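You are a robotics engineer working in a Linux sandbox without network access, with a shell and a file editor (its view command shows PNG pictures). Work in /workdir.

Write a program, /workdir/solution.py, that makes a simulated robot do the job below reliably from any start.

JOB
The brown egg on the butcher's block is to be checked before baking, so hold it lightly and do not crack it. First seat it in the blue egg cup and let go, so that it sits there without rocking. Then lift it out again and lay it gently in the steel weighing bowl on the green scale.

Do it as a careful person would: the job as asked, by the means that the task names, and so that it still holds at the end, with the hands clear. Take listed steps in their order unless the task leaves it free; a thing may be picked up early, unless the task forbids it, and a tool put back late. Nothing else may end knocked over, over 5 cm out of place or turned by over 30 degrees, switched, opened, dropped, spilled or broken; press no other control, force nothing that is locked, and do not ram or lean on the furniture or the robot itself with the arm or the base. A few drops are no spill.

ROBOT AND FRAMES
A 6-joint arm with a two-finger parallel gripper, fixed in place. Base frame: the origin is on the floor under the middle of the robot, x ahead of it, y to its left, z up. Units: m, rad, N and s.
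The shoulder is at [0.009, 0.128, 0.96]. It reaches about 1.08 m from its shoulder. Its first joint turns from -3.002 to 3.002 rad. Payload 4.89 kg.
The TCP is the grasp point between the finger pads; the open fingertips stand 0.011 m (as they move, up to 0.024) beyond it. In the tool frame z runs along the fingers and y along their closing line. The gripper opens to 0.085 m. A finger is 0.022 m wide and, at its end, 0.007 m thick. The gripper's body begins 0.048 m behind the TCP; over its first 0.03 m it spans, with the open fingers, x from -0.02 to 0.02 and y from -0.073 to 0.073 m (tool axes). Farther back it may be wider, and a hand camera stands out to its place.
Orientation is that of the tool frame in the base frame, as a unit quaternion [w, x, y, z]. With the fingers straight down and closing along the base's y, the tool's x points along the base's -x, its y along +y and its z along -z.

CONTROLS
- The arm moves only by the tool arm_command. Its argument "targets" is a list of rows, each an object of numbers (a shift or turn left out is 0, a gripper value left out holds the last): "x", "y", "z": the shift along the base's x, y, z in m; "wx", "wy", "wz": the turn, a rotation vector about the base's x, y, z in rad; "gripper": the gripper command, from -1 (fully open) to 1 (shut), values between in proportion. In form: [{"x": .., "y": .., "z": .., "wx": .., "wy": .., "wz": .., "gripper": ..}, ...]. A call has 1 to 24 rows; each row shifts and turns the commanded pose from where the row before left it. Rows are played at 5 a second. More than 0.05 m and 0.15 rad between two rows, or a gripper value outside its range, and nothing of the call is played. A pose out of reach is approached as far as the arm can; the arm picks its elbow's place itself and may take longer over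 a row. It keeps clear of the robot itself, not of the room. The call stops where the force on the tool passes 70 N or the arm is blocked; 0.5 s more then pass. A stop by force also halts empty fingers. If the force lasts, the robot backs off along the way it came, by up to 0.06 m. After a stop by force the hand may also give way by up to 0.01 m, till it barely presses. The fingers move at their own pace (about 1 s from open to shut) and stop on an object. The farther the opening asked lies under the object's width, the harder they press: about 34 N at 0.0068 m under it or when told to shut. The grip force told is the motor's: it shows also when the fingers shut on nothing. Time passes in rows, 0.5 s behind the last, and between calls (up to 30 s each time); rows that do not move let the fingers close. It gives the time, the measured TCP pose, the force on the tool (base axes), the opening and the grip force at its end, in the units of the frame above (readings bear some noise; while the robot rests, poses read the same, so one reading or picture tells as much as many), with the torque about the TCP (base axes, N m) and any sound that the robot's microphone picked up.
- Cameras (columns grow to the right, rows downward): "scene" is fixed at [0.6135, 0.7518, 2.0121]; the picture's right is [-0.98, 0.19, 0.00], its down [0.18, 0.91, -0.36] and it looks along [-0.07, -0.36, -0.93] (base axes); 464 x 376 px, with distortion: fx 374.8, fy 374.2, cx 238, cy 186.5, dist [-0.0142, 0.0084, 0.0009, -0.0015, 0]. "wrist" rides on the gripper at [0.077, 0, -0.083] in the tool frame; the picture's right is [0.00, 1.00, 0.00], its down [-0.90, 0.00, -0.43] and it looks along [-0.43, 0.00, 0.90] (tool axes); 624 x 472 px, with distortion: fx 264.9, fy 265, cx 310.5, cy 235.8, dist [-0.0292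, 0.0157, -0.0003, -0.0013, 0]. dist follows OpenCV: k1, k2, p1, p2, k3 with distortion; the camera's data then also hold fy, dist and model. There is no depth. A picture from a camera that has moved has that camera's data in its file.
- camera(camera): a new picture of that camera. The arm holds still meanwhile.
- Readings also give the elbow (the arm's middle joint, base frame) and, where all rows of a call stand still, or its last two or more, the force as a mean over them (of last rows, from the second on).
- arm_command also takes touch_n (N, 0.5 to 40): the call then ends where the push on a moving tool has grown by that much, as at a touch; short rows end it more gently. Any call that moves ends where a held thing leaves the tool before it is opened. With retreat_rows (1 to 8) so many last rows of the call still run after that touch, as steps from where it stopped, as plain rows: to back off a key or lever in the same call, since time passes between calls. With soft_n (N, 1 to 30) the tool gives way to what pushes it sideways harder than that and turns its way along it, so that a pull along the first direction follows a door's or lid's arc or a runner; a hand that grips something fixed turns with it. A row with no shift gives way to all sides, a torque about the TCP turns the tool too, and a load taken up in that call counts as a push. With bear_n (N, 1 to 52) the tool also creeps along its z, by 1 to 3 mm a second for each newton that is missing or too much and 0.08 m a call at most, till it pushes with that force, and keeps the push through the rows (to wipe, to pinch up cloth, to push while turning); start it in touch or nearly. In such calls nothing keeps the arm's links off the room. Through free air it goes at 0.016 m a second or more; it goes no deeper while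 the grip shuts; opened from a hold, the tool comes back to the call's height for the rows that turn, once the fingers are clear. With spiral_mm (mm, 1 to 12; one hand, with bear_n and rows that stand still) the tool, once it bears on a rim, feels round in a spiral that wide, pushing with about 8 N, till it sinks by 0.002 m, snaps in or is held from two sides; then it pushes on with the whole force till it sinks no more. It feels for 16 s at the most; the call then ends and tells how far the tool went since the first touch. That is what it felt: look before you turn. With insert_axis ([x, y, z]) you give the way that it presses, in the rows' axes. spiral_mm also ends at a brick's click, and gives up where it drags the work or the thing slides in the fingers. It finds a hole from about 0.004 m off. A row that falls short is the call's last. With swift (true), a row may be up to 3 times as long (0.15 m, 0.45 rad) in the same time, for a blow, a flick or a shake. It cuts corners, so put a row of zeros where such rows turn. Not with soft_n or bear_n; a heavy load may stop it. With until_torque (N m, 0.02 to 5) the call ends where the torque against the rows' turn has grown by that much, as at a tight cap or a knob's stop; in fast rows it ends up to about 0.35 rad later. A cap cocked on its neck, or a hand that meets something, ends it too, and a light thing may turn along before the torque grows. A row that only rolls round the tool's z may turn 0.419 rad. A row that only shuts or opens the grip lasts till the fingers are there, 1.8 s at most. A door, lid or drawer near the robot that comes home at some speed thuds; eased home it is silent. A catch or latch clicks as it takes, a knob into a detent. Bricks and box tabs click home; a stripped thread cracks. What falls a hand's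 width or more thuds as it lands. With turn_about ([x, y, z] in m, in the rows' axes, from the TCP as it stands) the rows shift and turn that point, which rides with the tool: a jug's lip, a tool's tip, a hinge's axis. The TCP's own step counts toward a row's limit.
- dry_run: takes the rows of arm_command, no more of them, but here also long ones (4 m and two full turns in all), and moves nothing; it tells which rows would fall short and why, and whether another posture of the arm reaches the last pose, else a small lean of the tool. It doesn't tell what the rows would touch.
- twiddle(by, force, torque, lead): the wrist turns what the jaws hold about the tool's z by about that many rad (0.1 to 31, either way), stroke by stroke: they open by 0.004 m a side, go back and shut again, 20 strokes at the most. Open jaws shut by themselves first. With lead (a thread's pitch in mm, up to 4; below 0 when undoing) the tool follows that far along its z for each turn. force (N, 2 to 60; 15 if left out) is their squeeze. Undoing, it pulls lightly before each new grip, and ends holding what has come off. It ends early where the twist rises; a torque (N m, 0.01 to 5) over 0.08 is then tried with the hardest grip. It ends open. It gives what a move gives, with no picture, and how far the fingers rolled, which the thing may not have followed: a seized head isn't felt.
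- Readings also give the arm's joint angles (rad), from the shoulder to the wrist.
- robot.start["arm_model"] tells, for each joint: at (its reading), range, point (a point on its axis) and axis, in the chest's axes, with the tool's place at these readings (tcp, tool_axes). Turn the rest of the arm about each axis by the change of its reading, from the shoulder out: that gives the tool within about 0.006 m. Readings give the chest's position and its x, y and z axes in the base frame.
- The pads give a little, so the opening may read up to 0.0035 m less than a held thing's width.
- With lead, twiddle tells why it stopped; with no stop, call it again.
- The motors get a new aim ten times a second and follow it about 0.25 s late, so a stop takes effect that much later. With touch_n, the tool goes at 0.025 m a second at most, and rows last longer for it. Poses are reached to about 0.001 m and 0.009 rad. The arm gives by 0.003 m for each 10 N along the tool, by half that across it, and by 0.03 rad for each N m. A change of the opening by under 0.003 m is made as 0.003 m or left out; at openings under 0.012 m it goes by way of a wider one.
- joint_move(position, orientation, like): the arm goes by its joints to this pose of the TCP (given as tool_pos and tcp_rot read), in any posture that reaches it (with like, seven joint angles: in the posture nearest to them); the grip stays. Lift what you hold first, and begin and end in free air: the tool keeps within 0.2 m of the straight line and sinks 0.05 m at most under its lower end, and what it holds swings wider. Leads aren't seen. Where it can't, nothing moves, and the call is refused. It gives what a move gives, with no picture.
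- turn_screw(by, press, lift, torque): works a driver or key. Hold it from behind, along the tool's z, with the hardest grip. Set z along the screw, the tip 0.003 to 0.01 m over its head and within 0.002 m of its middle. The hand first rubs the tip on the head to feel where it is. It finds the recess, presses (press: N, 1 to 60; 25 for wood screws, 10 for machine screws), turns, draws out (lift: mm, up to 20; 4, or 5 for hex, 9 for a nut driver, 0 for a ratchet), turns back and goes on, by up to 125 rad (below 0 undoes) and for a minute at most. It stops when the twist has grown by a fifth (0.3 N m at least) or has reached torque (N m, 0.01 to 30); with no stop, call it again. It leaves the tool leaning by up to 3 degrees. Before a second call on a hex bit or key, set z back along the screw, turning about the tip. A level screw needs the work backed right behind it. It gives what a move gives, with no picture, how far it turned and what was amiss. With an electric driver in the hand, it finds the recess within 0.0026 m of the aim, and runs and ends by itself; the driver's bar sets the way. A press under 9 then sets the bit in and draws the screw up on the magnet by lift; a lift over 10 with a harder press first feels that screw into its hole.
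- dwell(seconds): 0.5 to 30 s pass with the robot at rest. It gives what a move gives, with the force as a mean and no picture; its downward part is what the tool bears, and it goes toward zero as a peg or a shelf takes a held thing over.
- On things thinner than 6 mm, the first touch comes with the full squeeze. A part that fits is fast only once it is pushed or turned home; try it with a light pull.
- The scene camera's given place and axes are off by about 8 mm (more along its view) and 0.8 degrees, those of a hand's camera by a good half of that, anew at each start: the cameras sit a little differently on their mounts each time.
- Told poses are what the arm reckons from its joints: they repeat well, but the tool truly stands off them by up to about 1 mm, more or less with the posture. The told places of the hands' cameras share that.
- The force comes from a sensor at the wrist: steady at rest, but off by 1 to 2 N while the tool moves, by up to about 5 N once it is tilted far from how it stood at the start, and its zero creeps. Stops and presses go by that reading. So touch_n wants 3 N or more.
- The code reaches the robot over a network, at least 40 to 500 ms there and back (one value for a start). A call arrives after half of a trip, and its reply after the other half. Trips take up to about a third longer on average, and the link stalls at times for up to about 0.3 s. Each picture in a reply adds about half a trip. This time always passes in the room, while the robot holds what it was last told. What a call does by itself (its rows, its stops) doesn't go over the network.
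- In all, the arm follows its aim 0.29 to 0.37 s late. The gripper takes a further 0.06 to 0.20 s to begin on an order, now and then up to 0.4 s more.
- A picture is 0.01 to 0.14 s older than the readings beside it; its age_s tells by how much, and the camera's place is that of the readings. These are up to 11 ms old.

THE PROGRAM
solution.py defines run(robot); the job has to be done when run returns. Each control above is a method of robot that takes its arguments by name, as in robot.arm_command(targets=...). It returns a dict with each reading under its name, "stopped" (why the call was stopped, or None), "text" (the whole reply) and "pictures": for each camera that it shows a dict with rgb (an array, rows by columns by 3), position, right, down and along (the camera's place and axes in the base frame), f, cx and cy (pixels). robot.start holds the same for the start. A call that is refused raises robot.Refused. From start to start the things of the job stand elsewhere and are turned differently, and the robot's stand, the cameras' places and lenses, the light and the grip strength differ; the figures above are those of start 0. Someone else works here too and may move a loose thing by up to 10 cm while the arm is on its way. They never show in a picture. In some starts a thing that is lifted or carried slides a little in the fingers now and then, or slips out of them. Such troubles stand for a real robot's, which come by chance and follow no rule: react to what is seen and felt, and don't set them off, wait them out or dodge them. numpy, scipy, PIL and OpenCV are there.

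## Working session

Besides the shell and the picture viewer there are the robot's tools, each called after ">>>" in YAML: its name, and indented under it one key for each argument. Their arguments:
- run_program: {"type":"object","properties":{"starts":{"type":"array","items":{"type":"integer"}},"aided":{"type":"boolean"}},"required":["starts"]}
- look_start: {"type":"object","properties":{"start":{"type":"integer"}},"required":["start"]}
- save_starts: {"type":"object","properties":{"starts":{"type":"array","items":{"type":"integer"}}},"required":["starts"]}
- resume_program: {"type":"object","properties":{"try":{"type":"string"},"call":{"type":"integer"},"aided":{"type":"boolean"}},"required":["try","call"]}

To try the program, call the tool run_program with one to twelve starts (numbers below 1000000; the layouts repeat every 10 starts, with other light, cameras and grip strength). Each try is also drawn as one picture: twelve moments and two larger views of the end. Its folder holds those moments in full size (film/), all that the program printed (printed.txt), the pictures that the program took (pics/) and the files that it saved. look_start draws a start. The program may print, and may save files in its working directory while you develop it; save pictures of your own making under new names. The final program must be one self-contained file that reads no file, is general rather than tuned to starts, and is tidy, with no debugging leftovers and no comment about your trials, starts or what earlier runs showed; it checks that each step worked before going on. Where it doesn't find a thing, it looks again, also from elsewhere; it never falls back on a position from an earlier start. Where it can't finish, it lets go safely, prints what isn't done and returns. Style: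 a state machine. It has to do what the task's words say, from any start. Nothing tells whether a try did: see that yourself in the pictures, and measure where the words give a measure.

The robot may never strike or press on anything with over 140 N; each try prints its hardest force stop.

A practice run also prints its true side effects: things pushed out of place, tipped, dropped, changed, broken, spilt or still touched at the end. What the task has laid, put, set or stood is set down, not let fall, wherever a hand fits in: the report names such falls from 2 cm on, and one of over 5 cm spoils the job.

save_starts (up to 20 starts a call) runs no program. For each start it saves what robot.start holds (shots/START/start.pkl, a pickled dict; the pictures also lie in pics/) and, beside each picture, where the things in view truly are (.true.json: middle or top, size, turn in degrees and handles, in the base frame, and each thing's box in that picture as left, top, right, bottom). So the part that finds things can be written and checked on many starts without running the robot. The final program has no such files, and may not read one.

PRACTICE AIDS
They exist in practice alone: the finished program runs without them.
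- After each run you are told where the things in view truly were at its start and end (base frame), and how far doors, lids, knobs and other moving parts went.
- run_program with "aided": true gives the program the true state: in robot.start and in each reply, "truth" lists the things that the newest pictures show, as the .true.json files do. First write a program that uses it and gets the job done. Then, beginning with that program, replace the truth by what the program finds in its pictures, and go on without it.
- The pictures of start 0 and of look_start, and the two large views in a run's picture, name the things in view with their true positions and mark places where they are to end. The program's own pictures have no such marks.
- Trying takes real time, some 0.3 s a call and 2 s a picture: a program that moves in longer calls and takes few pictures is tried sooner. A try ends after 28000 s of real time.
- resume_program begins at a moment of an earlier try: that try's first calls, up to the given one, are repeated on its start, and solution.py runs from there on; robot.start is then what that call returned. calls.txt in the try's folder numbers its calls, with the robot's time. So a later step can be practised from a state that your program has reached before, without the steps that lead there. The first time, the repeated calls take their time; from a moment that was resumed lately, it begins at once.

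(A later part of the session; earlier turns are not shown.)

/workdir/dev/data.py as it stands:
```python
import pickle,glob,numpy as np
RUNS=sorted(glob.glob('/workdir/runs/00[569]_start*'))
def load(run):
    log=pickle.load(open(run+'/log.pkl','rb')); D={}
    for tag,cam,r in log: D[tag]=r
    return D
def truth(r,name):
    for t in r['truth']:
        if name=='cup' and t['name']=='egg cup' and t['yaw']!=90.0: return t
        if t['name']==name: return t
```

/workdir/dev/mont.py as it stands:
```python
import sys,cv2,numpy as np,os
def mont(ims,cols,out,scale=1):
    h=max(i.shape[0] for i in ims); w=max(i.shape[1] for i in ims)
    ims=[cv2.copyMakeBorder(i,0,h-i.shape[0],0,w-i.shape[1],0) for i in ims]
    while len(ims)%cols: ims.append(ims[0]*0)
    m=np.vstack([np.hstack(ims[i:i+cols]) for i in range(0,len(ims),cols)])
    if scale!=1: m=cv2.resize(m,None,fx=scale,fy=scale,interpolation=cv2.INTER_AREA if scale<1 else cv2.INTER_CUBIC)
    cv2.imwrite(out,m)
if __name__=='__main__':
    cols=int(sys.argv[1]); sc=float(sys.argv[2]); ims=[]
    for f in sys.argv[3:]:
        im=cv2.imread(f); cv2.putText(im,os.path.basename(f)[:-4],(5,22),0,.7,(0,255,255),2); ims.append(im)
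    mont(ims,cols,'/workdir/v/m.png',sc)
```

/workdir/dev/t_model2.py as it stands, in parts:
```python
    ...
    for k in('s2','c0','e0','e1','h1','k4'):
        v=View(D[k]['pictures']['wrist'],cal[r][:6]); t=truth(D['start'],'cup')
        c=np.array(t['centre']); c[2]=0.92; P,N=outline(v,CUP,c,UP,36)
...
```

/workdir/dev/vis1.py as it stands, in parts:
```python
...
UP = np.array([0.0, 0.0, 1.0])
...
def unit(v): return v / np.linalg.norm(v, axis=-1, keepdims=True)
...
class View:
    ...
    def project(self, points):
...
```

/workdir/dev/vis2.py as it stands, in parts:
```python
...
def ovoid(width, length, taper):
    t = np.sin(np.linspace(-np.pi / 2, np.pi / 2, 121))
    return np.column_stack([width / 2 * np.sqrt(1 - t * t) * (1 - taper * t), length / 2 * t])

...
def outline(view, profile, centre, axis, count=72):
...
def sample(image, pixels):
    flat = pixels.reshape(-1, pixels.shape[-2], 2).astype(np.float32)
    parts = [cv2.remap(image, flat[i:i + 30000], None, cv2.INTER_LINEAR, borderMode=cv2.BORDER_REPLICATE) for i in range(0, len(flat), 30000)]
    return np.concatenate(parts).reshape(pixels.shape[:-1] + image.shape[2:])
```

View /workdir/v/m.png

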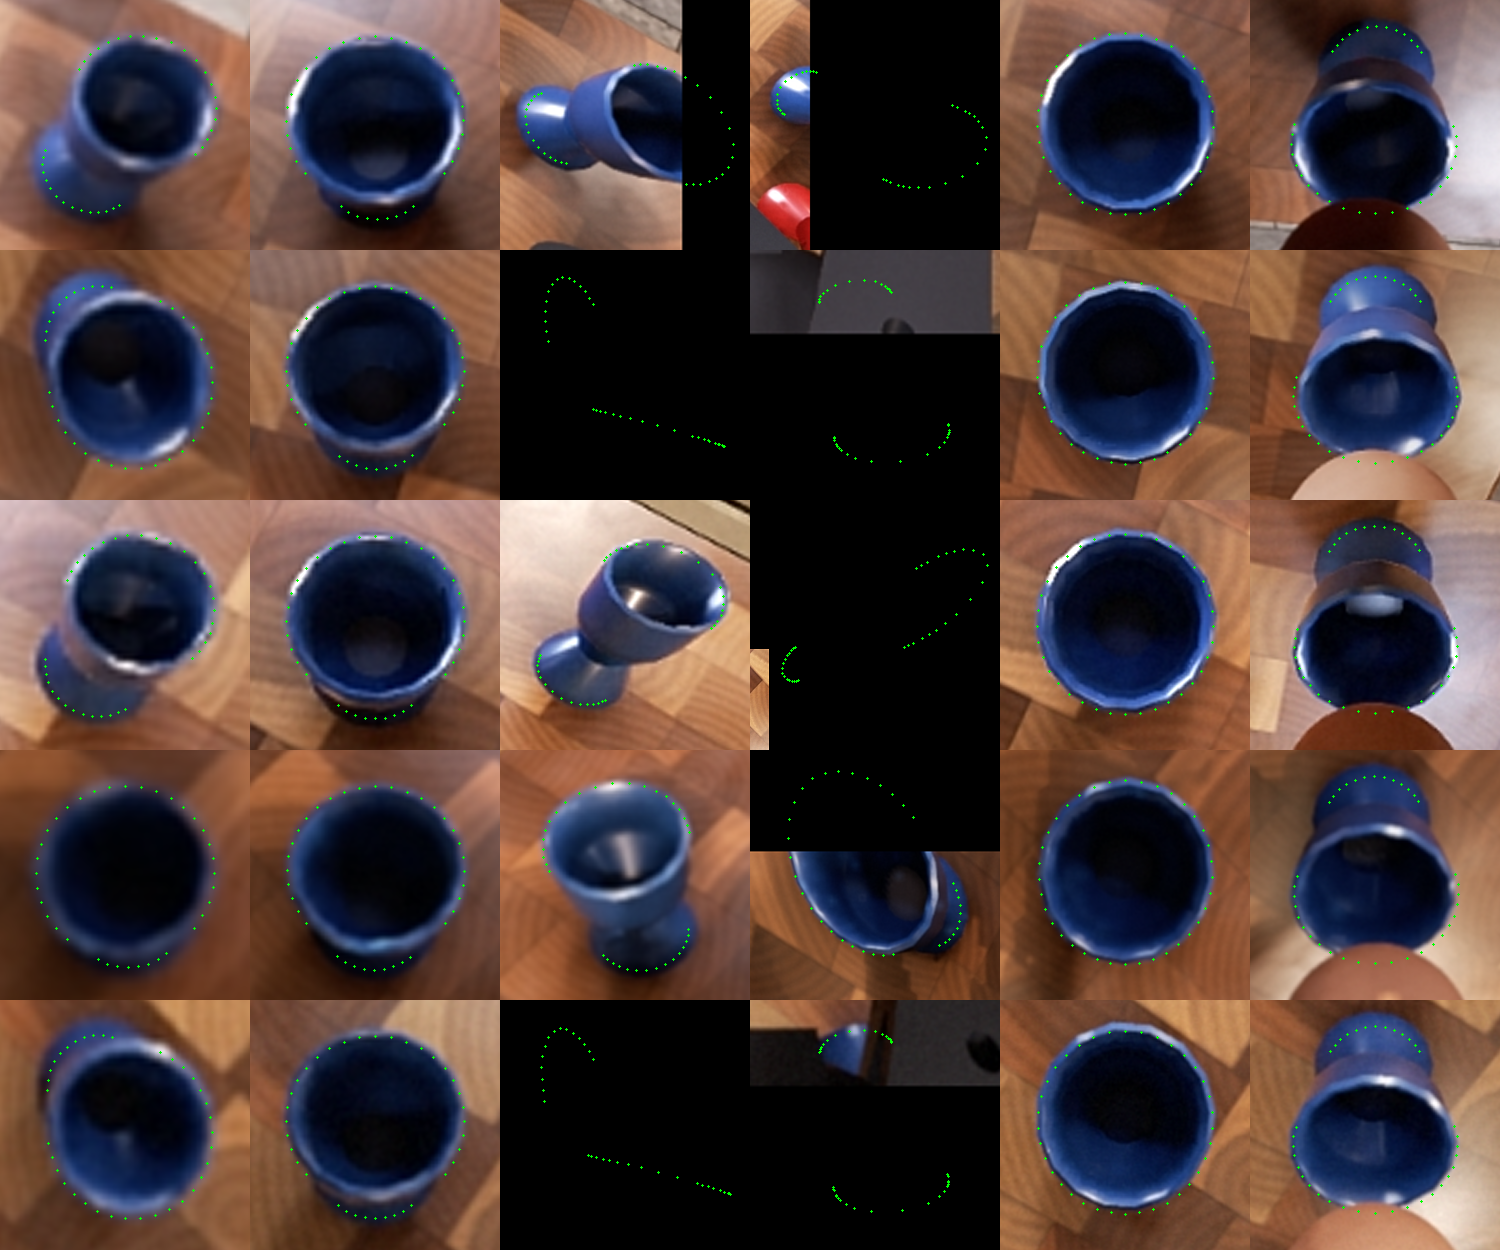

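```bash
cd /workdir/dev; cat > vis3.py <<'E'
from vis2 import *
from scipy.ndimage import gaussian_filter1d
from collections import namedtuple
EGG = ovoid(0.0425, 0.057, 0.12)
CUP = np.array([[0.0236, 0.0470], [0.0230, 0.048], [0.0185, 0.024], [0.0205, 0.0], [0.0205, 0.002]])
BOWL = np.array([[0.1225, 0.0]])
CAM_IN_TOOL = np.array([0.0775, 0, -0.083])

def tones(rgb):
    r, g, b = np.log(cv2.GaussianBlur(rgb.astype(np.float32), (0, 0), 0.7) + 25).transpose(2, 0, 1)
    return np.dstack([(r + g + b) / 3, 1.5 * (r - b), 2.0 * (2 * g - r - b)]).astype(np.float32)

def prepare(view, gap=None, tool=None):
    view.tones = tones(view.rgb)
    free = np.zeros(view.rgb.shape[:2], np.uint8); free[3:-3, 3:-3] = 1
    if gap is not None:
        pos, A = tool
        tip = 0.024 - 0.013 * (gap / 0.085) ** 2.5
        boxes = [((-0.012, 0.012), (gap / 2 - 0.0005, gap / 2 + 0.009), (tip - 0.04, tip + 0.001)), ((-0.02, 0.02), (gap / 2 - 0.008, gap / 2 + 0.02), (-0.05, tip - 0.04)),
                 ((-0.02, 0.02), (0.03, gap / 2 + 0.035), (-0.075, -0.04)), ((-0.02, 0.04), (0, 0.07), (-0.08, -0.07))]
        for box in boxes:
            for side in (1, -1):
                corners = np.array(list(itertools.product(*box))) * [1, side, 1]
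                hull = cv2.convexHull(view.project(pos + corners @ A.T).round().astype(np.int32))
                cv2.fillConvexPoly(free, hull, 0)
    view.free = free.astype(np.float32)
    return view

def edge_table(view, points, normals, offsets, kind):
    pixels = view.project(points[:, None] + normals[:, None] * offsets[:, None])
    step = np.linalg.norm(pixels[:, -1] - pixels[:, 0], axis=1).mean() / (len(offsets) - 1)
    colours = gaussian_filter1d(sample(view.tones, pixels), 1.0, axis=0, mode='wrap')
    change = gaussian_filter1d(colours, max(0.7 / step, 0.7), axis=1, order=1) / step
    size = np.linalg.norm(change, axis=-1) if kind != 'blue' else np.maximum(change[..., 1] + 0.5 * change[..., 0], 0)
    seen = sample(view.free, pixels) > 0.99
    return size * seen, seen, step

Fit = namedtuple('Fit', 'centre axis share seen')
def fit(views, profile, centre, axis, spread, swing=0.0, kind='any', soft=0.03, count=96):
    """spread: 3x3 matrix, its rows are the shifts (1 sigma) allowed"""
    spread = np.asarray(spread, float)
    origin, first = centre.copy(), axis.copy()
    reach = 2.0 * np.abs(np.linalg.norm(spread, axis=1)).max()
    # coarse
    px = min(np.linalg.norm(centre - v.place) / v.focal[0] for v in views)
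    fine = max(px, reach / 12)
    offsets = np.arange(-1.6 * reach, 1.6 * reach + 1e-9, fine / 2)
    ticks = [np.linspace(-2, 2, 2 * int(2 * np.linalg.norm(s) / fine) + 1) if 2 * np.linalg.norm(s) >= fine else np.zeros(1) for s in spread]
    grid = np.stack(np.meshgrid(*ticks), -1).reshape(-1, 3); shifts = grid @ spread
    score = np.zeros(len(grid))
    for v in views:
        P, N = outline(v, profile, centre, axis, count)
        size, seen, step = edge_table(v, P, N, offsets, kind)
        strength = size / (size + soft)
        strength = np.where(seen, strength - gaussian_filter1d(strength, 4 / step, axis=1), 0)
        strength = gaussian_filter1d(strength, 1.0, axis=1)
        index = np.clip(np.rint((shifts @ N.T - offsets[0]) / (fine / 2)).astype(int), 0, len(offsets) - 1)
        score += strength[np.arange(count), index].mean(1)
    centre = centre + shifts[np.argmax(score * (1 - 0.01 * (grid ** 2).sum(1)))]
    side = np.linalg.svd(first[None])[2][1:]
    x = np.r_[np.linalg.solve(spread.T, centre - origin), 0, 0]
    for window in (4, 3, 2, 1.5, 1.5):
        rows, gaps, weights, hits, sights = [], [], [], [], []
        for v in views:
            px = np.linalg.norm(centre - v.place) / v.focal[0]
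            offsets = np.arange(-32, 33) * px / 4
            P, N = outline(v, profile, centre, axis, count)
            size, seen, step = edge_table(v, P, N, offsets, kind)
            peak = np.zeros_like(size, bool); peak[:, 1:-1] = (size[:, 1:-1] >= size[:, :-2]) & (size[:, 1:-1] > size[:, 2:]) & seen[:, :-2] & seen[:, 2:]
            worth = peak * size / (size + soft) * np.exp(-0.5 * (offsets / px / window) ** 2)
            best = worth.argmax(1); w = worth.max(1)
            lever = np.cross(P - centre, N) @ side.T
            rows.append(np.c_[N @ spread.T, lever * swing] / px); gaps.append(offsets[best] / px); weights.append(w)
            ok = seen[:, 32]; sights.append(ok); hits.append(ok & (np.abs(offsets[best] / px) < 1.2) & (w > 0.2))
        J, d, w = np.concatenate(rows), np.concatenate(gaps), np.concatenate(weights) * 0.5
        x = x + np.linalg.solve(J.T @ (J * w[:, None]) + np.eye(5), J.T @ (d * w) - x)
        centre = origin + x[:3] @ spread
        axis = Rotation.from_rotvec(x[3:] @ side * swing).apply(first)
    hits, sights = np.concatenate(hits), np.concatenate(sights)
    return Fit(centre, axis, hits.sum() / max(sights.sum(), 1), sights.mean())

CT = None
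def wview(r, mount, gap):
    v = View(r['pictures']['wrist'], mount)
    C = np.column_stack([[0, 1, 0], [-0.9026, 0, -0.4305], [-0.4305, 0, 0.9026]])
    A = v.told_axes @ C.T; pos = v.told_place - A @ CAM_IN_TOOL
    v.tool = pos, A
    return prepare(v, gap, (pos, A))
GAP=dict(s0=.085,s1=.085,s2=.085,b0=.085,b1=.085,c0=.085,e0=.085,e1=.062,e2=.062,k0=.062,k1=.062,k2=.062,w3=.062,w4=.062)
def getview(D,k,mount): return wview(D[k],mount,GAP.get(k,0.042))
E
cat > t_fit.py <<'E'
from data import *; from vis3 import *; import time
cal=pickle.load(open('cal.pkl','rb')); rng=np.random.default_rng(0)
np.set_printoptions(precision=1,suppress=True,floatmode='fixed',sign=' ')
for r in RUNS:
    D=load(r); x=cal[r]; s=r[-11:]+' '
    t=np.array(truth(D['start'],'egg')['centre']); A=getview(D,'e2',x[:6]).tool[1]; h=unit(np.cross(A[:,1],-UP)); H=np.array([h,np.cross(UP,h),UP])
    for ks in (['e0'],['e1'],['e2'],['e0','e1','e2']):
        c=t+rng.uniform(-.005,.005,3); c[2]=x[6]+0.0285
        f=fit([getview(D,k,x[:6]) for k in ks],EGG,c,UP,np.diag([.005,.005,.0003 if len(ks)==1 else .003]))
        s+=f'{H@(f.centre-t)*1000} {f.share:.2f} | '
    t=np.array(truth(D['start'],'cup')['centre']); t[2]=.92
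    for ks in (['c0'],['h1']):
        c=t+rng.uniform(-.005,.005,3); c[2]=x[6]
        f=fit([getview(D,k,x[:6]) for k in ks],CUP,c,UP,np.diag([.005,.005,.0003]),kind='blue')
        s+=f'{(f.centre-t)*1000} {f.share:.2f} | '
    print(s)
E
time python3 t_fit.py
```

```text
005_start20 [-0.1  1.4  2.1] 1.00 | [ 0.5  1.2  2.1] 0.97 | [ 0.4  1.0  1.9] 0.99 | [ 0.4  1.1  1.4] 0.98 | [-1.2  1.1  1.5] 0.97 | [-0.8  1.5  1.3] 0.90 | 
005_start25 [ 0.2 -0.7 -1.4] 1.00 | [ 0.0 -0.7 -1.3] 1.00 | [-0.4 -0.6 -1.4] 0.99 | [-0.2 -0.6 -1.0] 0.99 | [ 0.3 -1.3 -2.0] 0.91 | [-0.3 -1.2 -2.0] 0.95 | 
005_start26 [ 0.5 -0.2 -0.4] 0.96 | [ 0.5 -0.3 -0.4] 0.98 | [ 0.6 -0.3 -0.7] 0.97 | [ 0.5 -0.2 -0.8] 0.97 | [ 0.4 -0.2 -1.0] 0.97 | [-0.3 -0.2 -0.9] 0.80 | 
006_start21 [-1.6 -2.1 -0.2] 1.00 | [-0.9 -1.6 -0.2] 0.96 | [-0.9 -1.4 -0.0] 1.00 | [-1.2 -1.6 -0.4] 0.99 | [-0.4 -1.9 -0.8] 1.00 | [-0.9 -2.2 -0.8] 0.93 | 
006_start22 [-0.4  0.3  1.0] 0.98 | [-0.7  0.6  1.2] 1.00 | [-0.6  0.3  1.2] 0.98 | [-0.5  0.4  1.9] 0.98 | [-1.6 -0.1  0.2] 0.99 | [-1.4 -0.1  0.6] 0.95 | 
006_start23 [-1.4  1.1  0.9] 1.00 | [-0.7  1.4  0.9] 1.00 | [-0.9  1.2  0.9] 1.00 | [-1.0  1.2  0.6] 1.00 | [-2.3  0.3  0.3] 0.97 | [-2.9  0.3  0.1] 0.98 | 
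006_start24 [-0.6  0.2  0.9] 1.00 | [-0.5  0.3  1.0] 1.00 | [-0.4  0.0  0.8] 0.98 | [-0.5  0.1  1.1] 0.99 | [-1.0  0.3  0.2] 0.98 | [-1.0  0.5  0.3] 0.89 | 
006_start27 [-0.2 -0.3  1.7] 1.00 | [ 0.6 -0.5  1.7] 1.00 | [ 0.6 -0.6  1.6] 0.99 | [ 0.4 -0.5  1.0] 1.00 | [ 0.2 -0.6  1.1] 0.89 | [ 0.1 -0.5  1.1] 0.93 | 
006_start28 [ 0.7  0.7 -1.0] 0.98 | [ 0.9  0.9 -0.9] 1.00 | [ 0.6  0.7 -1.1] 1.00 | [ 0.7  0.8 -1.0] 0.99 | [-0.3  1.5 -1.5] 0.99 | [-0.8  1.3 -1.5] 0.98 | 
006_start29 [-2.6  0.1 -1.7] 0.99 | [-2.4  0.5 -1.7] 1.00 | [-2.3  0.6 -2.1] 0.88 | [-2.4  0.5 -2.6] 0.98 | [-3.0 -1.7 -2.3] 0.96 | [-2.2  0.1 -2.2] 0.57 | 
006_start30 [-0.1  2.3  0.6] 1.00 | [ 0.5  2.3  0.6] 1.00 | [ 0.3  2.3  0.6] 1.00 | [ 0.3  2.3  0.9] 1.00 | [-1.7  2.3 -0.2] 0.90 | [-1.5  2.5 -0.1] 0.90 | 
006_start35 [-1.3 -0.8  2.0] 0.98 | [-0.1 -0.5  2.1] 1.00 | [-0.2 -0.6  2.0] 0.97 | [-0.4 -0.6  1.0] 0.99 | [-0.9 -1.0  1.4] 0.86 | [-0.8 -1.2  1.5] 0.96 | 
006_start36 [-0.1  2.2  0.2] 1.00 | [ 0.4  2.1  0.1] 1.00 | [-0.1  2.0 -0.1] 1.00 | [ 0.0  2.0 -0.1] 1.00 | [-1.4  1.5 -0.4] 1.00 | [-0.6  1.8 -0.1] 1.00 | 
009_start25 [ 0.4 -0.7 -1.4] 1.00 | [ 0.0 -0.8 -1.3] 0.95 | [-0.2 -0.6 -1.3] 1.00 | [ 0.0 -0.7 -1.0] 0.98 | [ 0.2 -1.3 -2.0] 0.88 | [-0.3 -1.3 -2.0] 0.91 | 
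009_start26 [ 0.6 -0.1 -0.6] 0.96 | [ 0.4 -0.2 -0.6] 0.98 | [ 0.4 -0.5 -0.8] 0.98 | [ 0.4 -0.3 -0.8] 0.98 | [ 0.4 -0.3 -1.2] 0.95 | [-0.7 -0.5 -1.2] 0.81 | 
009_start27 [-0.3 -0.3  1.7] 1.00 | [ 1.1 -0.5  1.6] 0.99 | [ 1.0 -0.4  1.7] 1.00 | [ 0.6 -0.4  0.9] 1.00 | [ 0.1 -0.7  1.0] 0.92 | [ 0.1 -0.2  1.0] 0.92 | 
009_start41 [ 0.0  0.0  0.3] 1.00 | [ 1.1 -0.1  0.1] 1.00 | [ 1.0 -0.0 -0.4] 0.91 | [ 0.6 -0.1 -1.1] 1.00 | [-0.1  0.5 -0.3] 0.98 | [ 0.4  0.5  0.1] 1.00 | 
009_start42 [ 1.8 -0.3  1.3] 0.99 | [ 2.7 -0.3  1.3] 0.98 | [ 2.5 -0.1  1.3] 0.98 | [ 2.3 -0.2  1.1] 0.98 | [ 0.2  1.2  0.6] 0.93 | [ 0.3  0.9  0.4] 0.94 | 
009_start43 [-3.3 -1.0  0.6] 0.97 | [-2.4 -1.1  0.8] 1.00 | [-2.4 -1.0  1.0] 1.00 | [-2.7 -1.0  0.7] 1.00 | [-2.1 -2.5 -0.0] 0.97 | [-2.2 -2.5 -0.1] 0.99 | 
009_start44 [ 0.3 -0.3  0.6] 1.00 | [ 0.8 -0.2  0.4] 1.00 | [ 0.7 -0.1  0.2] 1.00 | [ 0.5 -0.2 -0.0] 1.00 | [ 0.2  0.3 -0.1] 1.00 | [-0.2  0.0 -0.0] 0.93 | 
009_start47 [-0.2 -0.4 -1.7] 1.00 | [-0.1 -0.4 -1.7] 1.00 | [-0.1 -0.5 -1.6] 1.00 | [-0.1 -0.5 -1.5] 1.00 | [ 0.5  0.3 -2.3] 0.90 | [-0.4 -0.6 -2.2] 0.79 | 
real	0m3.524s
user	0m5.834s
sys	0m0.317s
```

```bash
cd /workdir/dev; cat > t_fing.py <<'E'
from data import *; from vis3 import *; from mont import mont
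cal=pickle.load(open('cal.pkl','rb'))
ims=[]
for r in (RUNS[-7],RUNS[-4],RUNS[-2]):
    D=load(r)
    for k in('s2','e1'):
        v=getview(D,k,cal[r][:6]); pos,A=v.tool
        gap=D[k]['read']['finger_gap']; tip=0.011 if gap>0.08 else 0.0183
        im=(255*(v.rgb[:,:,::-1]/255.)**.7).astype(np.uint8); im[v.free==0]=im[v.free==0]*[1,.8,1]
        im=cv2.resize(im[250:400,120:500],None,fx=2,fy=2,interpolation=cv2.INTER_CUBIC)
        for s in(1,-1):
            c=np.array(list(itertools.product((-.011,.011),(s*gap/2,s*(gap/2+.007)),(tip,tip-.0375))))
            for p in (v.project(pos+c@A.T)-[120,250]+.5)*2-.5: cv2.circle(im,tuple(np.round(p).astype(int).tolist()),1,(0,255,0),-1)
        ims.append(im)
mont(ims,2,'/workdir/v/m.png')
np.set_printoptions(precision=1,suppress=True,floatmode='fixed',sign=' ')
for r in RUNS:
    D=load(r); s=r[-11:]
    for k in ('e3','h0','h1','k4','w0'):
        if k not in D: continue
        v=getview(D,k,cal[r][:6]); pos,A=v.tool; t=truth(D[k],'egg')
        if t is None: continue
        ax=UP if k[0]!='w' else A@getview(D,'k4',cal[r][:6]).tool[1].T@UP
        f=fit([v],EGG,pos+A@[0,0,.016],ax,(A*[.004,.002,.006]).T,swing=0.1)
        s+=f' | {A.T@(f.centre-t["centre"])*1000} y{(A.T@(f.centre-pos))[1]*1000:4.1f} {f.share:.2f}'
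    print(s)
E
python3 t_fing.py
```

```text
005_start20 | [ 1.4 -0.5 -1.3] y 0.1 0.97 | [-0.1 -0.3  0.9] y 0.2 1.00 | [ 0.7 -1.1  0.4] y-0.0 1.00 | [-1.3  0.4  1.3] y-0.1 0.71 | [ 0.2  0.0  1.9] y-0.1 0.95
005_start25 | [-2.1  1.1  4.2] y 0.3 0.86 | [-2.0  0.7  2.6] y 0.1 1.00 | [-1.2  1.1  2.8] y-0.0 0.99 | [-1.0  0.2  2.1] y 0.1 0.91 | [-1.7  1.2  2.5] y-0.0 1.00
005_start26 | [-0.3  0.8  1.9] y-0.0 0.97 | [ 0.2  0.5  1.5] y-0.2 1.00 | [-0.0  0.2  2.1] y-0.4 1.00 | [-3.1 -0.7  6.4] y-0.1 0.82 | [-1.2  1.0  2.2] y 0.6 0.99
006_start21 | [-3.3  1.7  3.1] y 1.0 0.89 | [-3.1  1.8  2.9] y 0.8 0.92 | [-2.2  1.8  1.6] y 0.9 0.97 | [ 0.2 -0.6  0.4] y 0.7 0.97 | [-1.5  1.4  0.2] y 0.8 0.92
006_start22 | [-1.2 -0.4 -0.0] y 0.2 1.00 | [-1.2  0.1  1.5] y 0.5 0.91 | [-1.3  0.2  0.0] y 0.3 1.00 | [-2.9  0.3  7.0] y 0.1 0.61 | [-1.1 -0.7  0.2] y 0.5 0.97
006_start23 | [-0.8 -0.5 -1.2] y 0.3 1.00 | [-1.3 -0.8  0.0] y 0.3 1.00 | [-1.6 -1.5  0.4] y 0.4 0.99 | [-1.7  0.8  2.5] y 0.1 0.77 | [-1.2 -2.0 -0.9] y 0.4 1.00
006_start24 | [-0.4  0.4  0.5] y-0.3 0.88 | [-1.3  0.1  0.8] y-0.1 0.94 | [-1.5  0.0  0.9] y-0.2 0.94 | [-1.2 -0.2  0.5] y 0.1 0.96 | [-0.4 -0.6 -0.5] y 0.3 1.00
006_start27 | [ 0.7  0.6 -0.5] y 0.1 0.97 | [ 0.4  0.6  0.3] y 0.0 1.00 | [ 0.3  0.0 -0.0] y-0.0 0.98 | [-0.8 -0.2  1.3] y-0.2 0.90 | [ 45411.2   3069.4 -41251.5] y-2.0 0.57
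006_start28 | [-1.1 -0.2  1.5] y 0.4 0.99 | [-1.5 -0.8  2.5] y 0.4 0.97 | [-0.6 -0.5  1.9] y 0.4 1.00 | [-3.9  0.6 10.7] y 0.2 0.61 | [-0.5  0.1  2.5] y 0.4 0.93
006_start29 | [-4.8 -0.1  2.5] y 0.6 0.99 | [-4.1 -0.8  2.8] y 0.5 0.99 | [-4.7  0.0  2.8] y 0.4 0.94 | [ 0.1  0.6  0.8] y 1.1 0.91 | [-3.2  0.1  1.4] y 1.2 0.95
006_start30 | [ 0.7 -2.7 -0.8] y-0.2 1.00 | [-0.4 -1.2  1.6] y-0.0 0.98 | [ 0.3 -1.4  1.3] y 0.0 0.99 | [-4.9  0.9 10.5] y-0.1 0.61 | [ 0.2 -0.8  2.0] y-0.2 0.90
006_start35 | [-1.8  0.7  3.7] y 0.2 0.93 | [-0.4  0.8 -0.5] y 0.2 1.00 | [ 0.2  0.6 -0.3] y 0.1 1.00 | [ 0.3 -0.2 -0.6] y-0.0 0.94 | [-0.1  0.1 -0.4] y 0.1 1.00
006_start36 | [-0.4 -1.8  1.1] y-0.2 0.97 | [-1.2 -2.2  2.2] y-0.1 0.96 | [-1.5 -1.9  1.2] y-0.2 0.99 | [-1.1  1.3  2.3] y-0.4 0.86 | [-0.3 -1.0  1.9] y-0.1 1.00
009_start25 | [-0.6  0.9  1.5] y 0.2 1.00 | [-1.3  0.9  2.9] y 0.1 0.96 | [-0.8  1.2  3.3] y-0.0 1.00 | [-2.2 -0.0  4.5] y 0.4 0.97 | [-1.9  0.8  3.2] y 0.3 0.98
009_start26 | [-0.5  0.6  2.3] y-0.0 1.00 | [-1.0  0.7  2.1] y-0.0 0.98 | [-0.6 -0.2  2.7] y-0.2 0.99 | [-0.3 -0.2  1.3] y-0.1 1.00 | [-1.5  1.3  2.3] y-0.2 0.99
009_start27 | [ 1.1  0.5 -1.0] y 0.1 1.00 | [ 0.3  0.7  0.1] y 0.1 0.98 | [ 1.0  0.4 -0.5] y-0.0 0.98 | [-2.3 -0.4  1.6] y-0.2 1.00 | [-0.2  0.1 -0.1] y 0.2 0.99
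009_start41 | [-0.6 -0.4  2.8] y 0.6 0.99 | [-1.0 -0.3  3.6] y 0.6 1.00 | [-0.4  0.6  3.0] y 0.6 0.96 | [-0.9 -0.0  3.2] y 0.7 0.92 | [-0.4  0.2  3.0] y 0.7 0.99
009_start42 | [ 1.2  0.4  0.5] y 0.1 0.97 | [ 1.2  0.3  0.8] y 0.3 0.97 | [ 0.9  0.6  0.7] y 0.3 0.98 | [ 0.7  0.3  0.1] y 0.1 0.99 | [ 0.8  1.3  2.4] y 0.4 0.99
009_start43 | [-2.0  1.1 -1.3] y 0.5 0.98 | [-2.9  1.5 -0.6] y 0.6 0.95 | [-3.1  1.9 -0.4] y 0.5 0.97 | [-2.0  1.0 -0.1] y 0.4 0.99 | [-1.9  1.2 -1.3] y 0.5 1.00
009_start44 | [-0.7 -0.1  1.3] y-0.3 0.98 | [-1.0  0.6  1.3] y-0.2 0.94 | [-0.2 -0.1  0.8] y-0.4 1.00 | [-4.1 -0.9  7.2] y-0.5 0.82 | [-0.3  0.8  1.5] y 0.3 0.97
009_start47 | [-0.7  0.2  1.5] y 0.5 1.00 | [-2.4  0.4  3.7] y 0.5 0.94 | [-1.4  0.2  2.5] y 0.4 0.99 | [-2.5  0.3  4.6] y-0.0 0.81 | [-2.7  1.1  3.7] y 0.2 0.99
```

View /workdir/v/m.png

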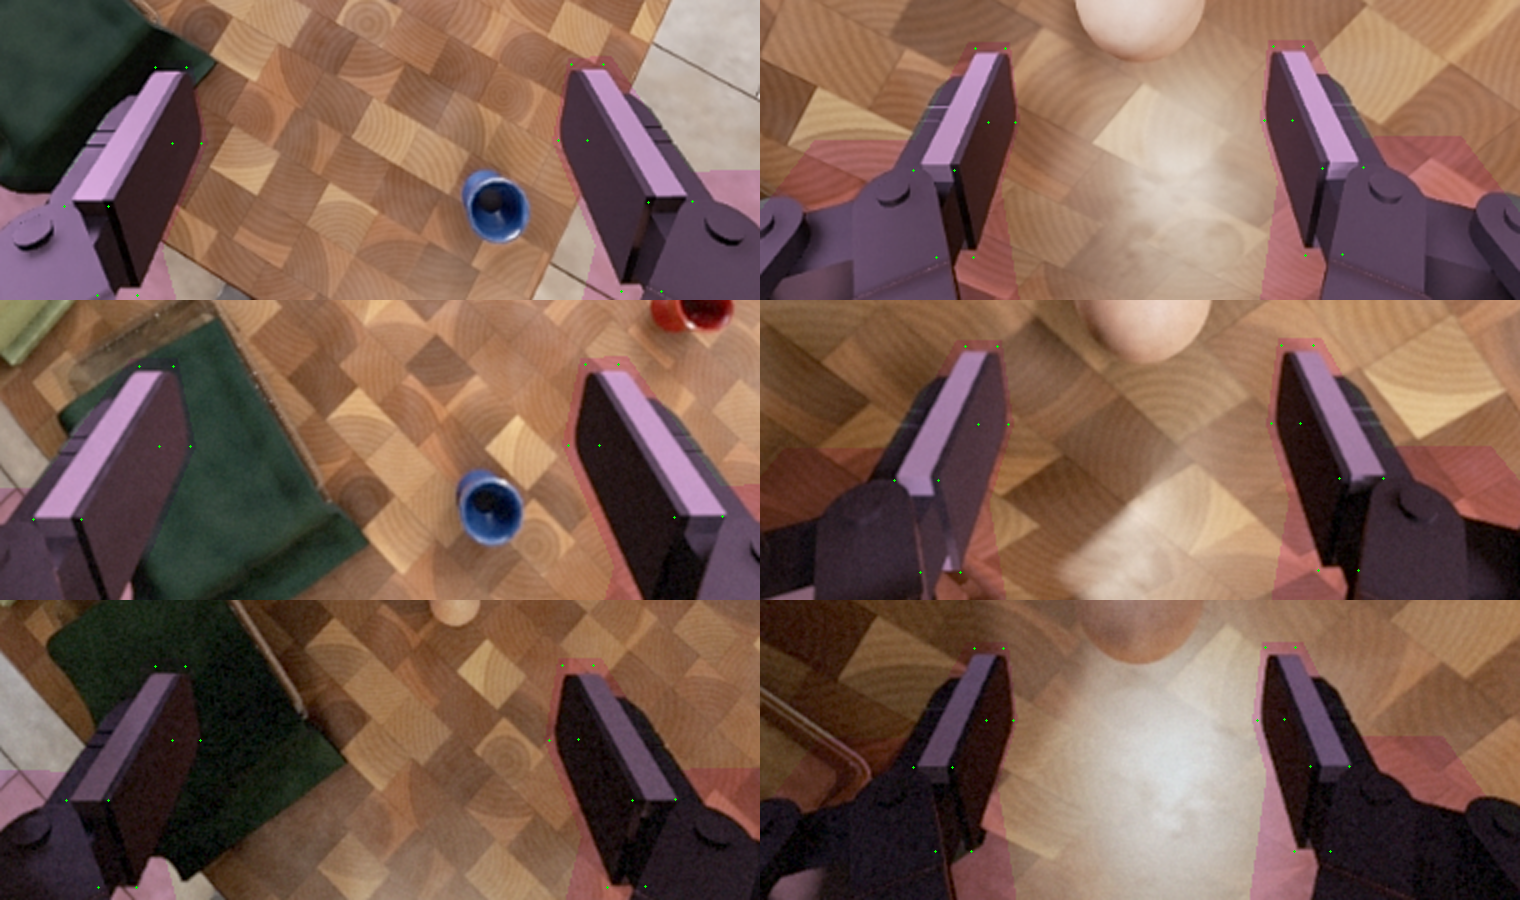

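```bash
cd /workdir/dev
python3 - <<'E'
import pickle,json,glob,cv2,numpy as np
from mont import mont
ims=[]
for s in range(10):
    d=pickle.load(open(f'/workdir/shots/{s}/start.pkl','rb'))
    ims.append(d['pictures']['scene']['rgb'][:,:,::-1].copy())
    T=json.load(open(glob.glob(f'/workdir/shots/{s}/**/*scene.true.json',recursive=True)[0]))
    T=T if isinstance(T,list) else T['things']
    print(s,[(t['name'],t.get('centre',t.get('top'))[:2]) for t in T if t['name'] in('egg','egg cup','scale bowl')], d['pictures']['scene']['position'].round(2))
mont(ims,4,'/workdir/v/m.png',0.84)
E
```

```text
0 [('egg', [0.939, 0.489]), ('egg cup', [0.655, 0.414]), ('scale bowl', [0.425, 0.715])] [0.61 0.75 2.01]
1 [('egg', [0.602, 0.223]), ('egg cup', [0.648, 0.34]), ('scale bowl', [0.375, 0.715])] [0.66 0.21 1.95]
2 [('egg', [0.692, 0.492]), ('egg cup', [0.574, 0.183]), ('scale bowl', [0.425, 0.615])] [0.69 0.47 1.94]
3 [('egg', [0.759, 0.323]), ('egg cup', [0.684, 0.419]), ('scale bowl', [0.475, 0.715])] [0.52 0.57 2.  ]
4 [('egg', [0.696, 0.301]), ('egg cup', [0.745, 0.421]), ('scale bowl', [0.475, 0.665])] [0.77 0.6  1.91]
5 [('egg', [0.88, 0.326]), ('egg cup', [0.971, 0.086]), ('scale bowl', [0.475, 0.665])] [0.87 0.09 2.08]
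6 [('egg', [0.741, 0.29]), ('egg cup', [0.549, 0.013]), ('scale bowl', [0.475, 0.665])] [0.61 0.42 2.06]
7 [('egg', [0.646, 0.295]), ('egg cup', [0.931, 0.205]), ('scale bowl', [0.475, 0.665])] [0.68 0.61 2.06]
8 [('egg', [0.861, 0.406]), ('egg cup', [0.622, 0.302]), ('scale bowl', [0.425, 0.665])] [0.58 0.51 2.01]
9 [('egg', [0.783, 0.471]), ('egg cup', [0.713, 0.094]), ('scale bowl', [0.425, 0.665])] [0.69 0.24 2.02]
```

View /workdir/v/m.png

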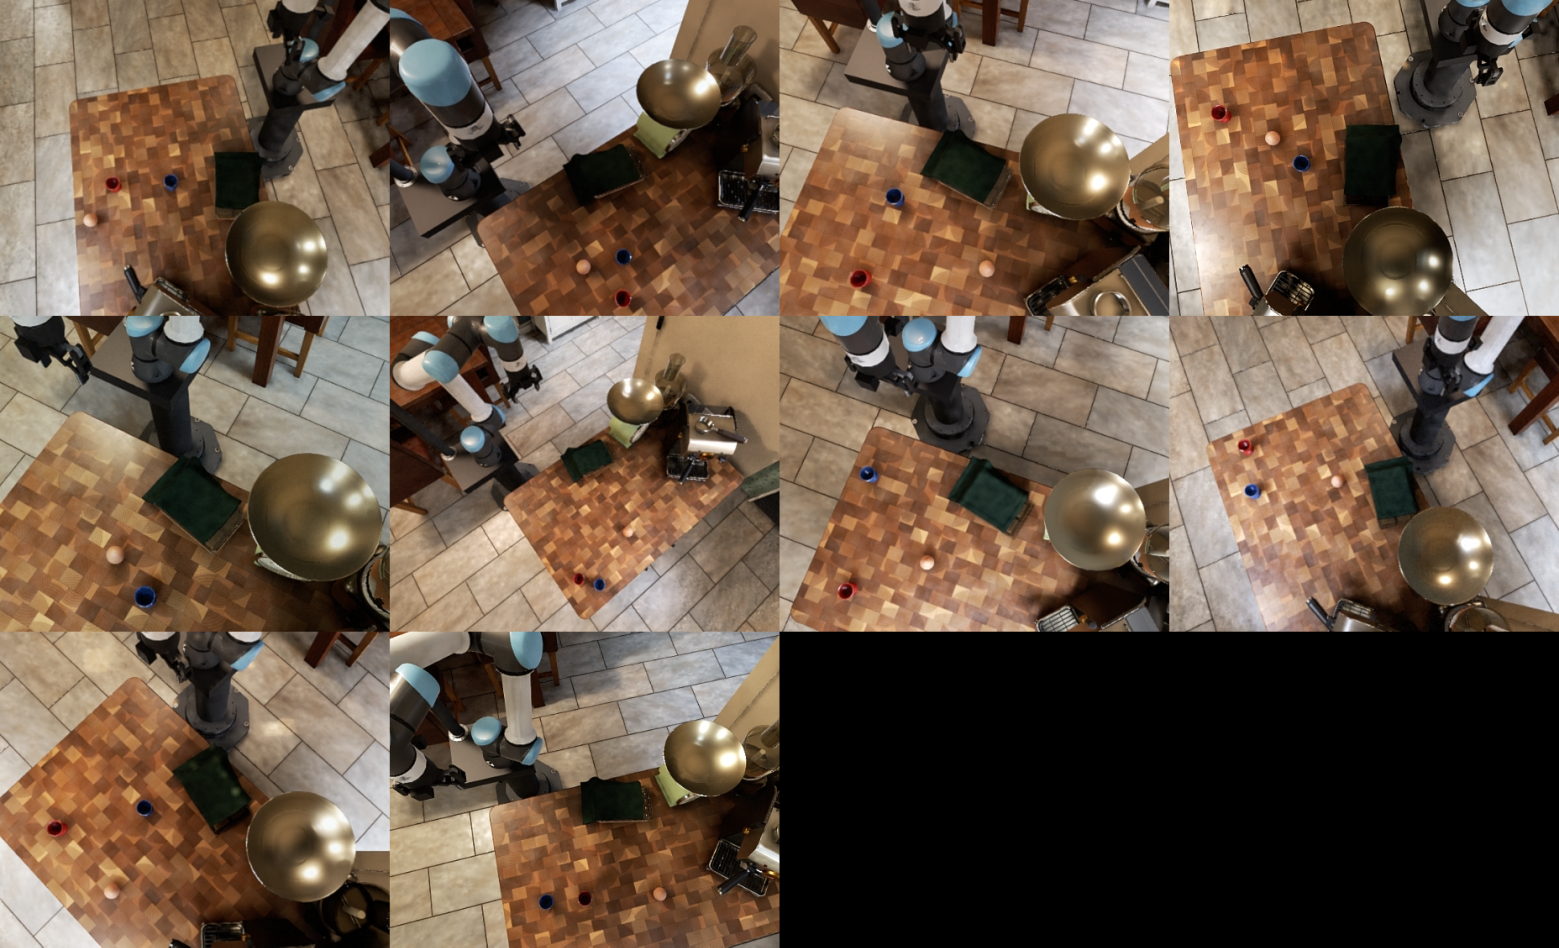

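```bash
cd /workdir/dev; cat > vis4.py <<'E'
from vis3 import *

def grain(view, blur=0.8, soft=0.02):
    dx = cv2.Sobel(view.tones, -1, 1, 0) / 8; dy = cv2.Sobel(view.tones, -1, 0, 1) / 8
    xx, xy, yy = (dx * dx).sum(2), (dx * dy).sum(2), (dy * dy).sum(2)
    field = np.dstack([xx - yy, 2 * xy]) / (xx + yy + soft ** 2)[..., None]
    return cv2.GaussianBlur(np.dstack([field * view.free[..., None], view.free]), (0, 0), blur)

def likeness(view, field, profile, axis, centres, count=24, cell=0.03):
    score = np.zeros(len(centres)); seen = np.zeros(len(centres))
    middle = view.project(centres)
    inside = ((middle > 0) & (middle < view.rgb.shape[1::-1])).all(1)
    if not inside.any(): return score, seen
    keys = np.round(centres[inside] / cell).astype(int)
    _, first, index = np.unique(keys @ [1, 1 << 12, 1 << 24], return_index=True, return_inverse=True)
    anchors = np.column_stack([keys[first, :2] * cell, centres[inside][first, 2]])
    points, normals = outline(view, profile[::3], anchors, axis, count)
    ring = view.project(points)
    across = unit(view.project(points + np.cross(normals, unit(points - view.place)) * 1e-3) - ring)
    twice = -np.stack([across[..., 0] ** 2 - across[..., 1] ** 2, 2 * across[..., 0] * across[..., 1]], -1).astype(np.float32)
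    ring = (ring - view.project(anchors)[:, None]).astype(np.float32)
    values = sample(field, middle[inside, None].astype(np.float32) + ring[index])
    score[inside] = (values[..., :2] * twice[index]).sum(2).mean(1)
    seen[inside] = values[..., 2].mean(1)
    return score, seen

def peaks(centres, score, apart, count):
    score = score.copy(); out = []
    for _ in range(count):
        i = score.argmax(); out.append((score[i], centres[i]))
        score[np.linalg.norm(centres - centres[i], axis=1) < apart] = -9
    return out
E
cat > t_search.py <<'E'
from data import *; from vis4 import *; import time
np.set_printoptions(precision=3,suppress=True,floatmode='fixed',sign=' ')
for r in RUNS:
    D=load(r); t0=time.time()
    x=pickle.load(open('cal.pkl','rb'))[r]
    V=[getview(D,k,x[:6]) for k in('s0','s1','s2')]
    g=np.stack(np.meshgrid(np.arange(.25,1.15,.003),np.arange(-.4,.8,.003),x[6]+.0285),-1).reshape(-1,3)
    S=[likeness(v,grain(v),EGG,UP,g) for v in V]
    sc=sum(s for s,_ in S)/(sum(w for _,w in S)+0.7)
    t=np.array(truth(D['start'],'egg')['centre']); s=r[-11:]
    for val,c in peaks(g,sc,.03,4):
        d=np.linalg.norm(c-t); i=np.argmin(np.linalg.norm(g-c,axis=1))
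        col=np.median([sample(cv2.blur(v.rgb,(9,9)),v.project(c[None])[None])[0,0] for v in V],0)
        s+=f' | {"*" if d<.01 else " "}{val:.2f} {col.astype(int)}'+(' '+str(np.round([a[i] for a,_ in S],2)) if d<.01 else '')
    print(s,round(time.time()-t0,1))
E
python3 t_search.py
```

```text
005_start20 |  0.74 [  3   5  16] |  0.58 [ 66  13  15] | *0.57 [ 124   72   48] [ 0.670  0.570  0.760] |  0.49 [ 40  20   7] 0.5
005_start25 |  0.55 [ 42   4   3] | *0.54 [ 97  53  35] [ 0.650  0.690  0.660] |  0.53 [ 15  17  31] |  0.40 [ 185  126   81] 0.5
005_start26 |  0.70 [ 13  17  32] | *0.57 [ 139   89   64] [ 0.710  0.700  0.690] |  0.56 [ 60   8   6] |  0.38 [ 190  151  111] 0.5
006_start21 |  0.72 [  3   3  10] |  0.68 [ 58   6   4] | *0.66 [ 205  156  124] [ 0.870  0.740  0.840] |  0.40 [ 106   60   32] 0.5
006_start22 |  0.73 [ 10  17  33] |  0.54 [ 41   3   2] | *0.53 [ 134   80   53] [ 0.590  0.750  0.610] |  0.39 [ 176  124   76] 0.4
006_start23 |  0.70 [ 2  3  6] | *0.67 [ 165  101   64] [ 0.830  0.790  0.850] |  0.55 [ 48   7   5] |  0.41 [ 151   98   50] 0.5
006_start24 |  0.70 [ 1  2  5] | *0.66 [ 195  136   94] [ 0.870  0.780  0.780] |  0.46 [ 73  20  19] |  0.42 [ 184  123   69] 0.4
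006_start27 | *0.64 [ 205  143  100] [ 0.790  0.790  0.780] |  0.57 [ 24  27  43] |  0.53 [ 48   4   3] |  0.42 [ 204  146   89] 0.5
006_start28 |  0.74 [  2   4  11] | *0.58 [ 128   77   53] [ 0.730  0.630  0.710] |  0.50 [ 48   3   3] |  0.42 [ 70  37  16] 0.4
006_start29 |  0.69 [  2   4  10] |  0.68 [ 33   2   2] | *0.63 [ 158  103   70] [ 0.650  0.790  0.780] |  0.41 [ 125   86   56] 0.4
006_start30 |  0.74 [  3   5  11] |  0.62 [ 64  12  12] | *0.57 [ 160   94   60] [ 0.670  0.690  0.740] |  0.47 [ 74  37  20] 0.4
006_start35 |  0.57 [ 12  14  27] |  0.57 [ 49   5   4] | *0.55 [ 141   78   49] [ 0.670  0.690  0.690] |  0.41 [ 187  128   76] 0.4
006_start36 |  0.73 [ 5  5  8] | *0.67 [ 132   73   41] [ 0.830  0.840  0.800] |  0.52 [ 72  12   8] |  0.42 [ 170  107   58] 0.5
009_start25 |  0.54 [ 15  17  31] | *0.53 [ 113   64   46] [ 0.660  0.660  0.650] |  0.53 [ 42   4   3] |  0.40 [ 185  126   81] 0.5
009_start26 |  0.70 [ 13  17  34] | *0.56 [ 136   86   62] [ 0.720  0.690  0.670] |  0.54 [ 60   9   6] |  0.39 [ 189  150  111] 0.5
009_start27 | *0.64 [ 204  141  101] [ 0.800  0.780  0.790] |  0.57 [ 22  26  43] |  0.52 [ 50   5   3] |  0.41 [ 204  146   89] 0.5
009_start41 |  0.71 [ 2  3  7] |  0.67 [ 60   8   6] | *0.65 [ 217  164  124] [ 0.820  0.780  0.790] |  0.42 [ 158  104   63] 0.4
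009_start42 |  0.73 [  8  12  26] | *0.55 [ 195  133   99] [ 0.630  0.750  0.670] |  0.54 [ 33   2   1] |  0.44 [ 185  133   83] 0.4
009_start43 |  0.71 [ 3  3  8] | *0.62 [ 213  137   86] [ 0.810  0.750  0.750] |  0.50 [ 62  10   7] |  0.41 [ 211  152   86] 0.4
009_start44 | *0.70 [ 166  122   88] [ 0.900  0.800  0.880] |  0.69 [ 1  2  4] |  0.44 [ 61  16  14] |  0.38 [ 147  102   60] 0.4
009_start47 | *0.69 [ 219  154  108] [ 0.850  0.850  0.870] |  0.59 [ 25  32  50] |  0.54 [ 58   6   5] |  0.42 [ 219  157   91] 0.4
```

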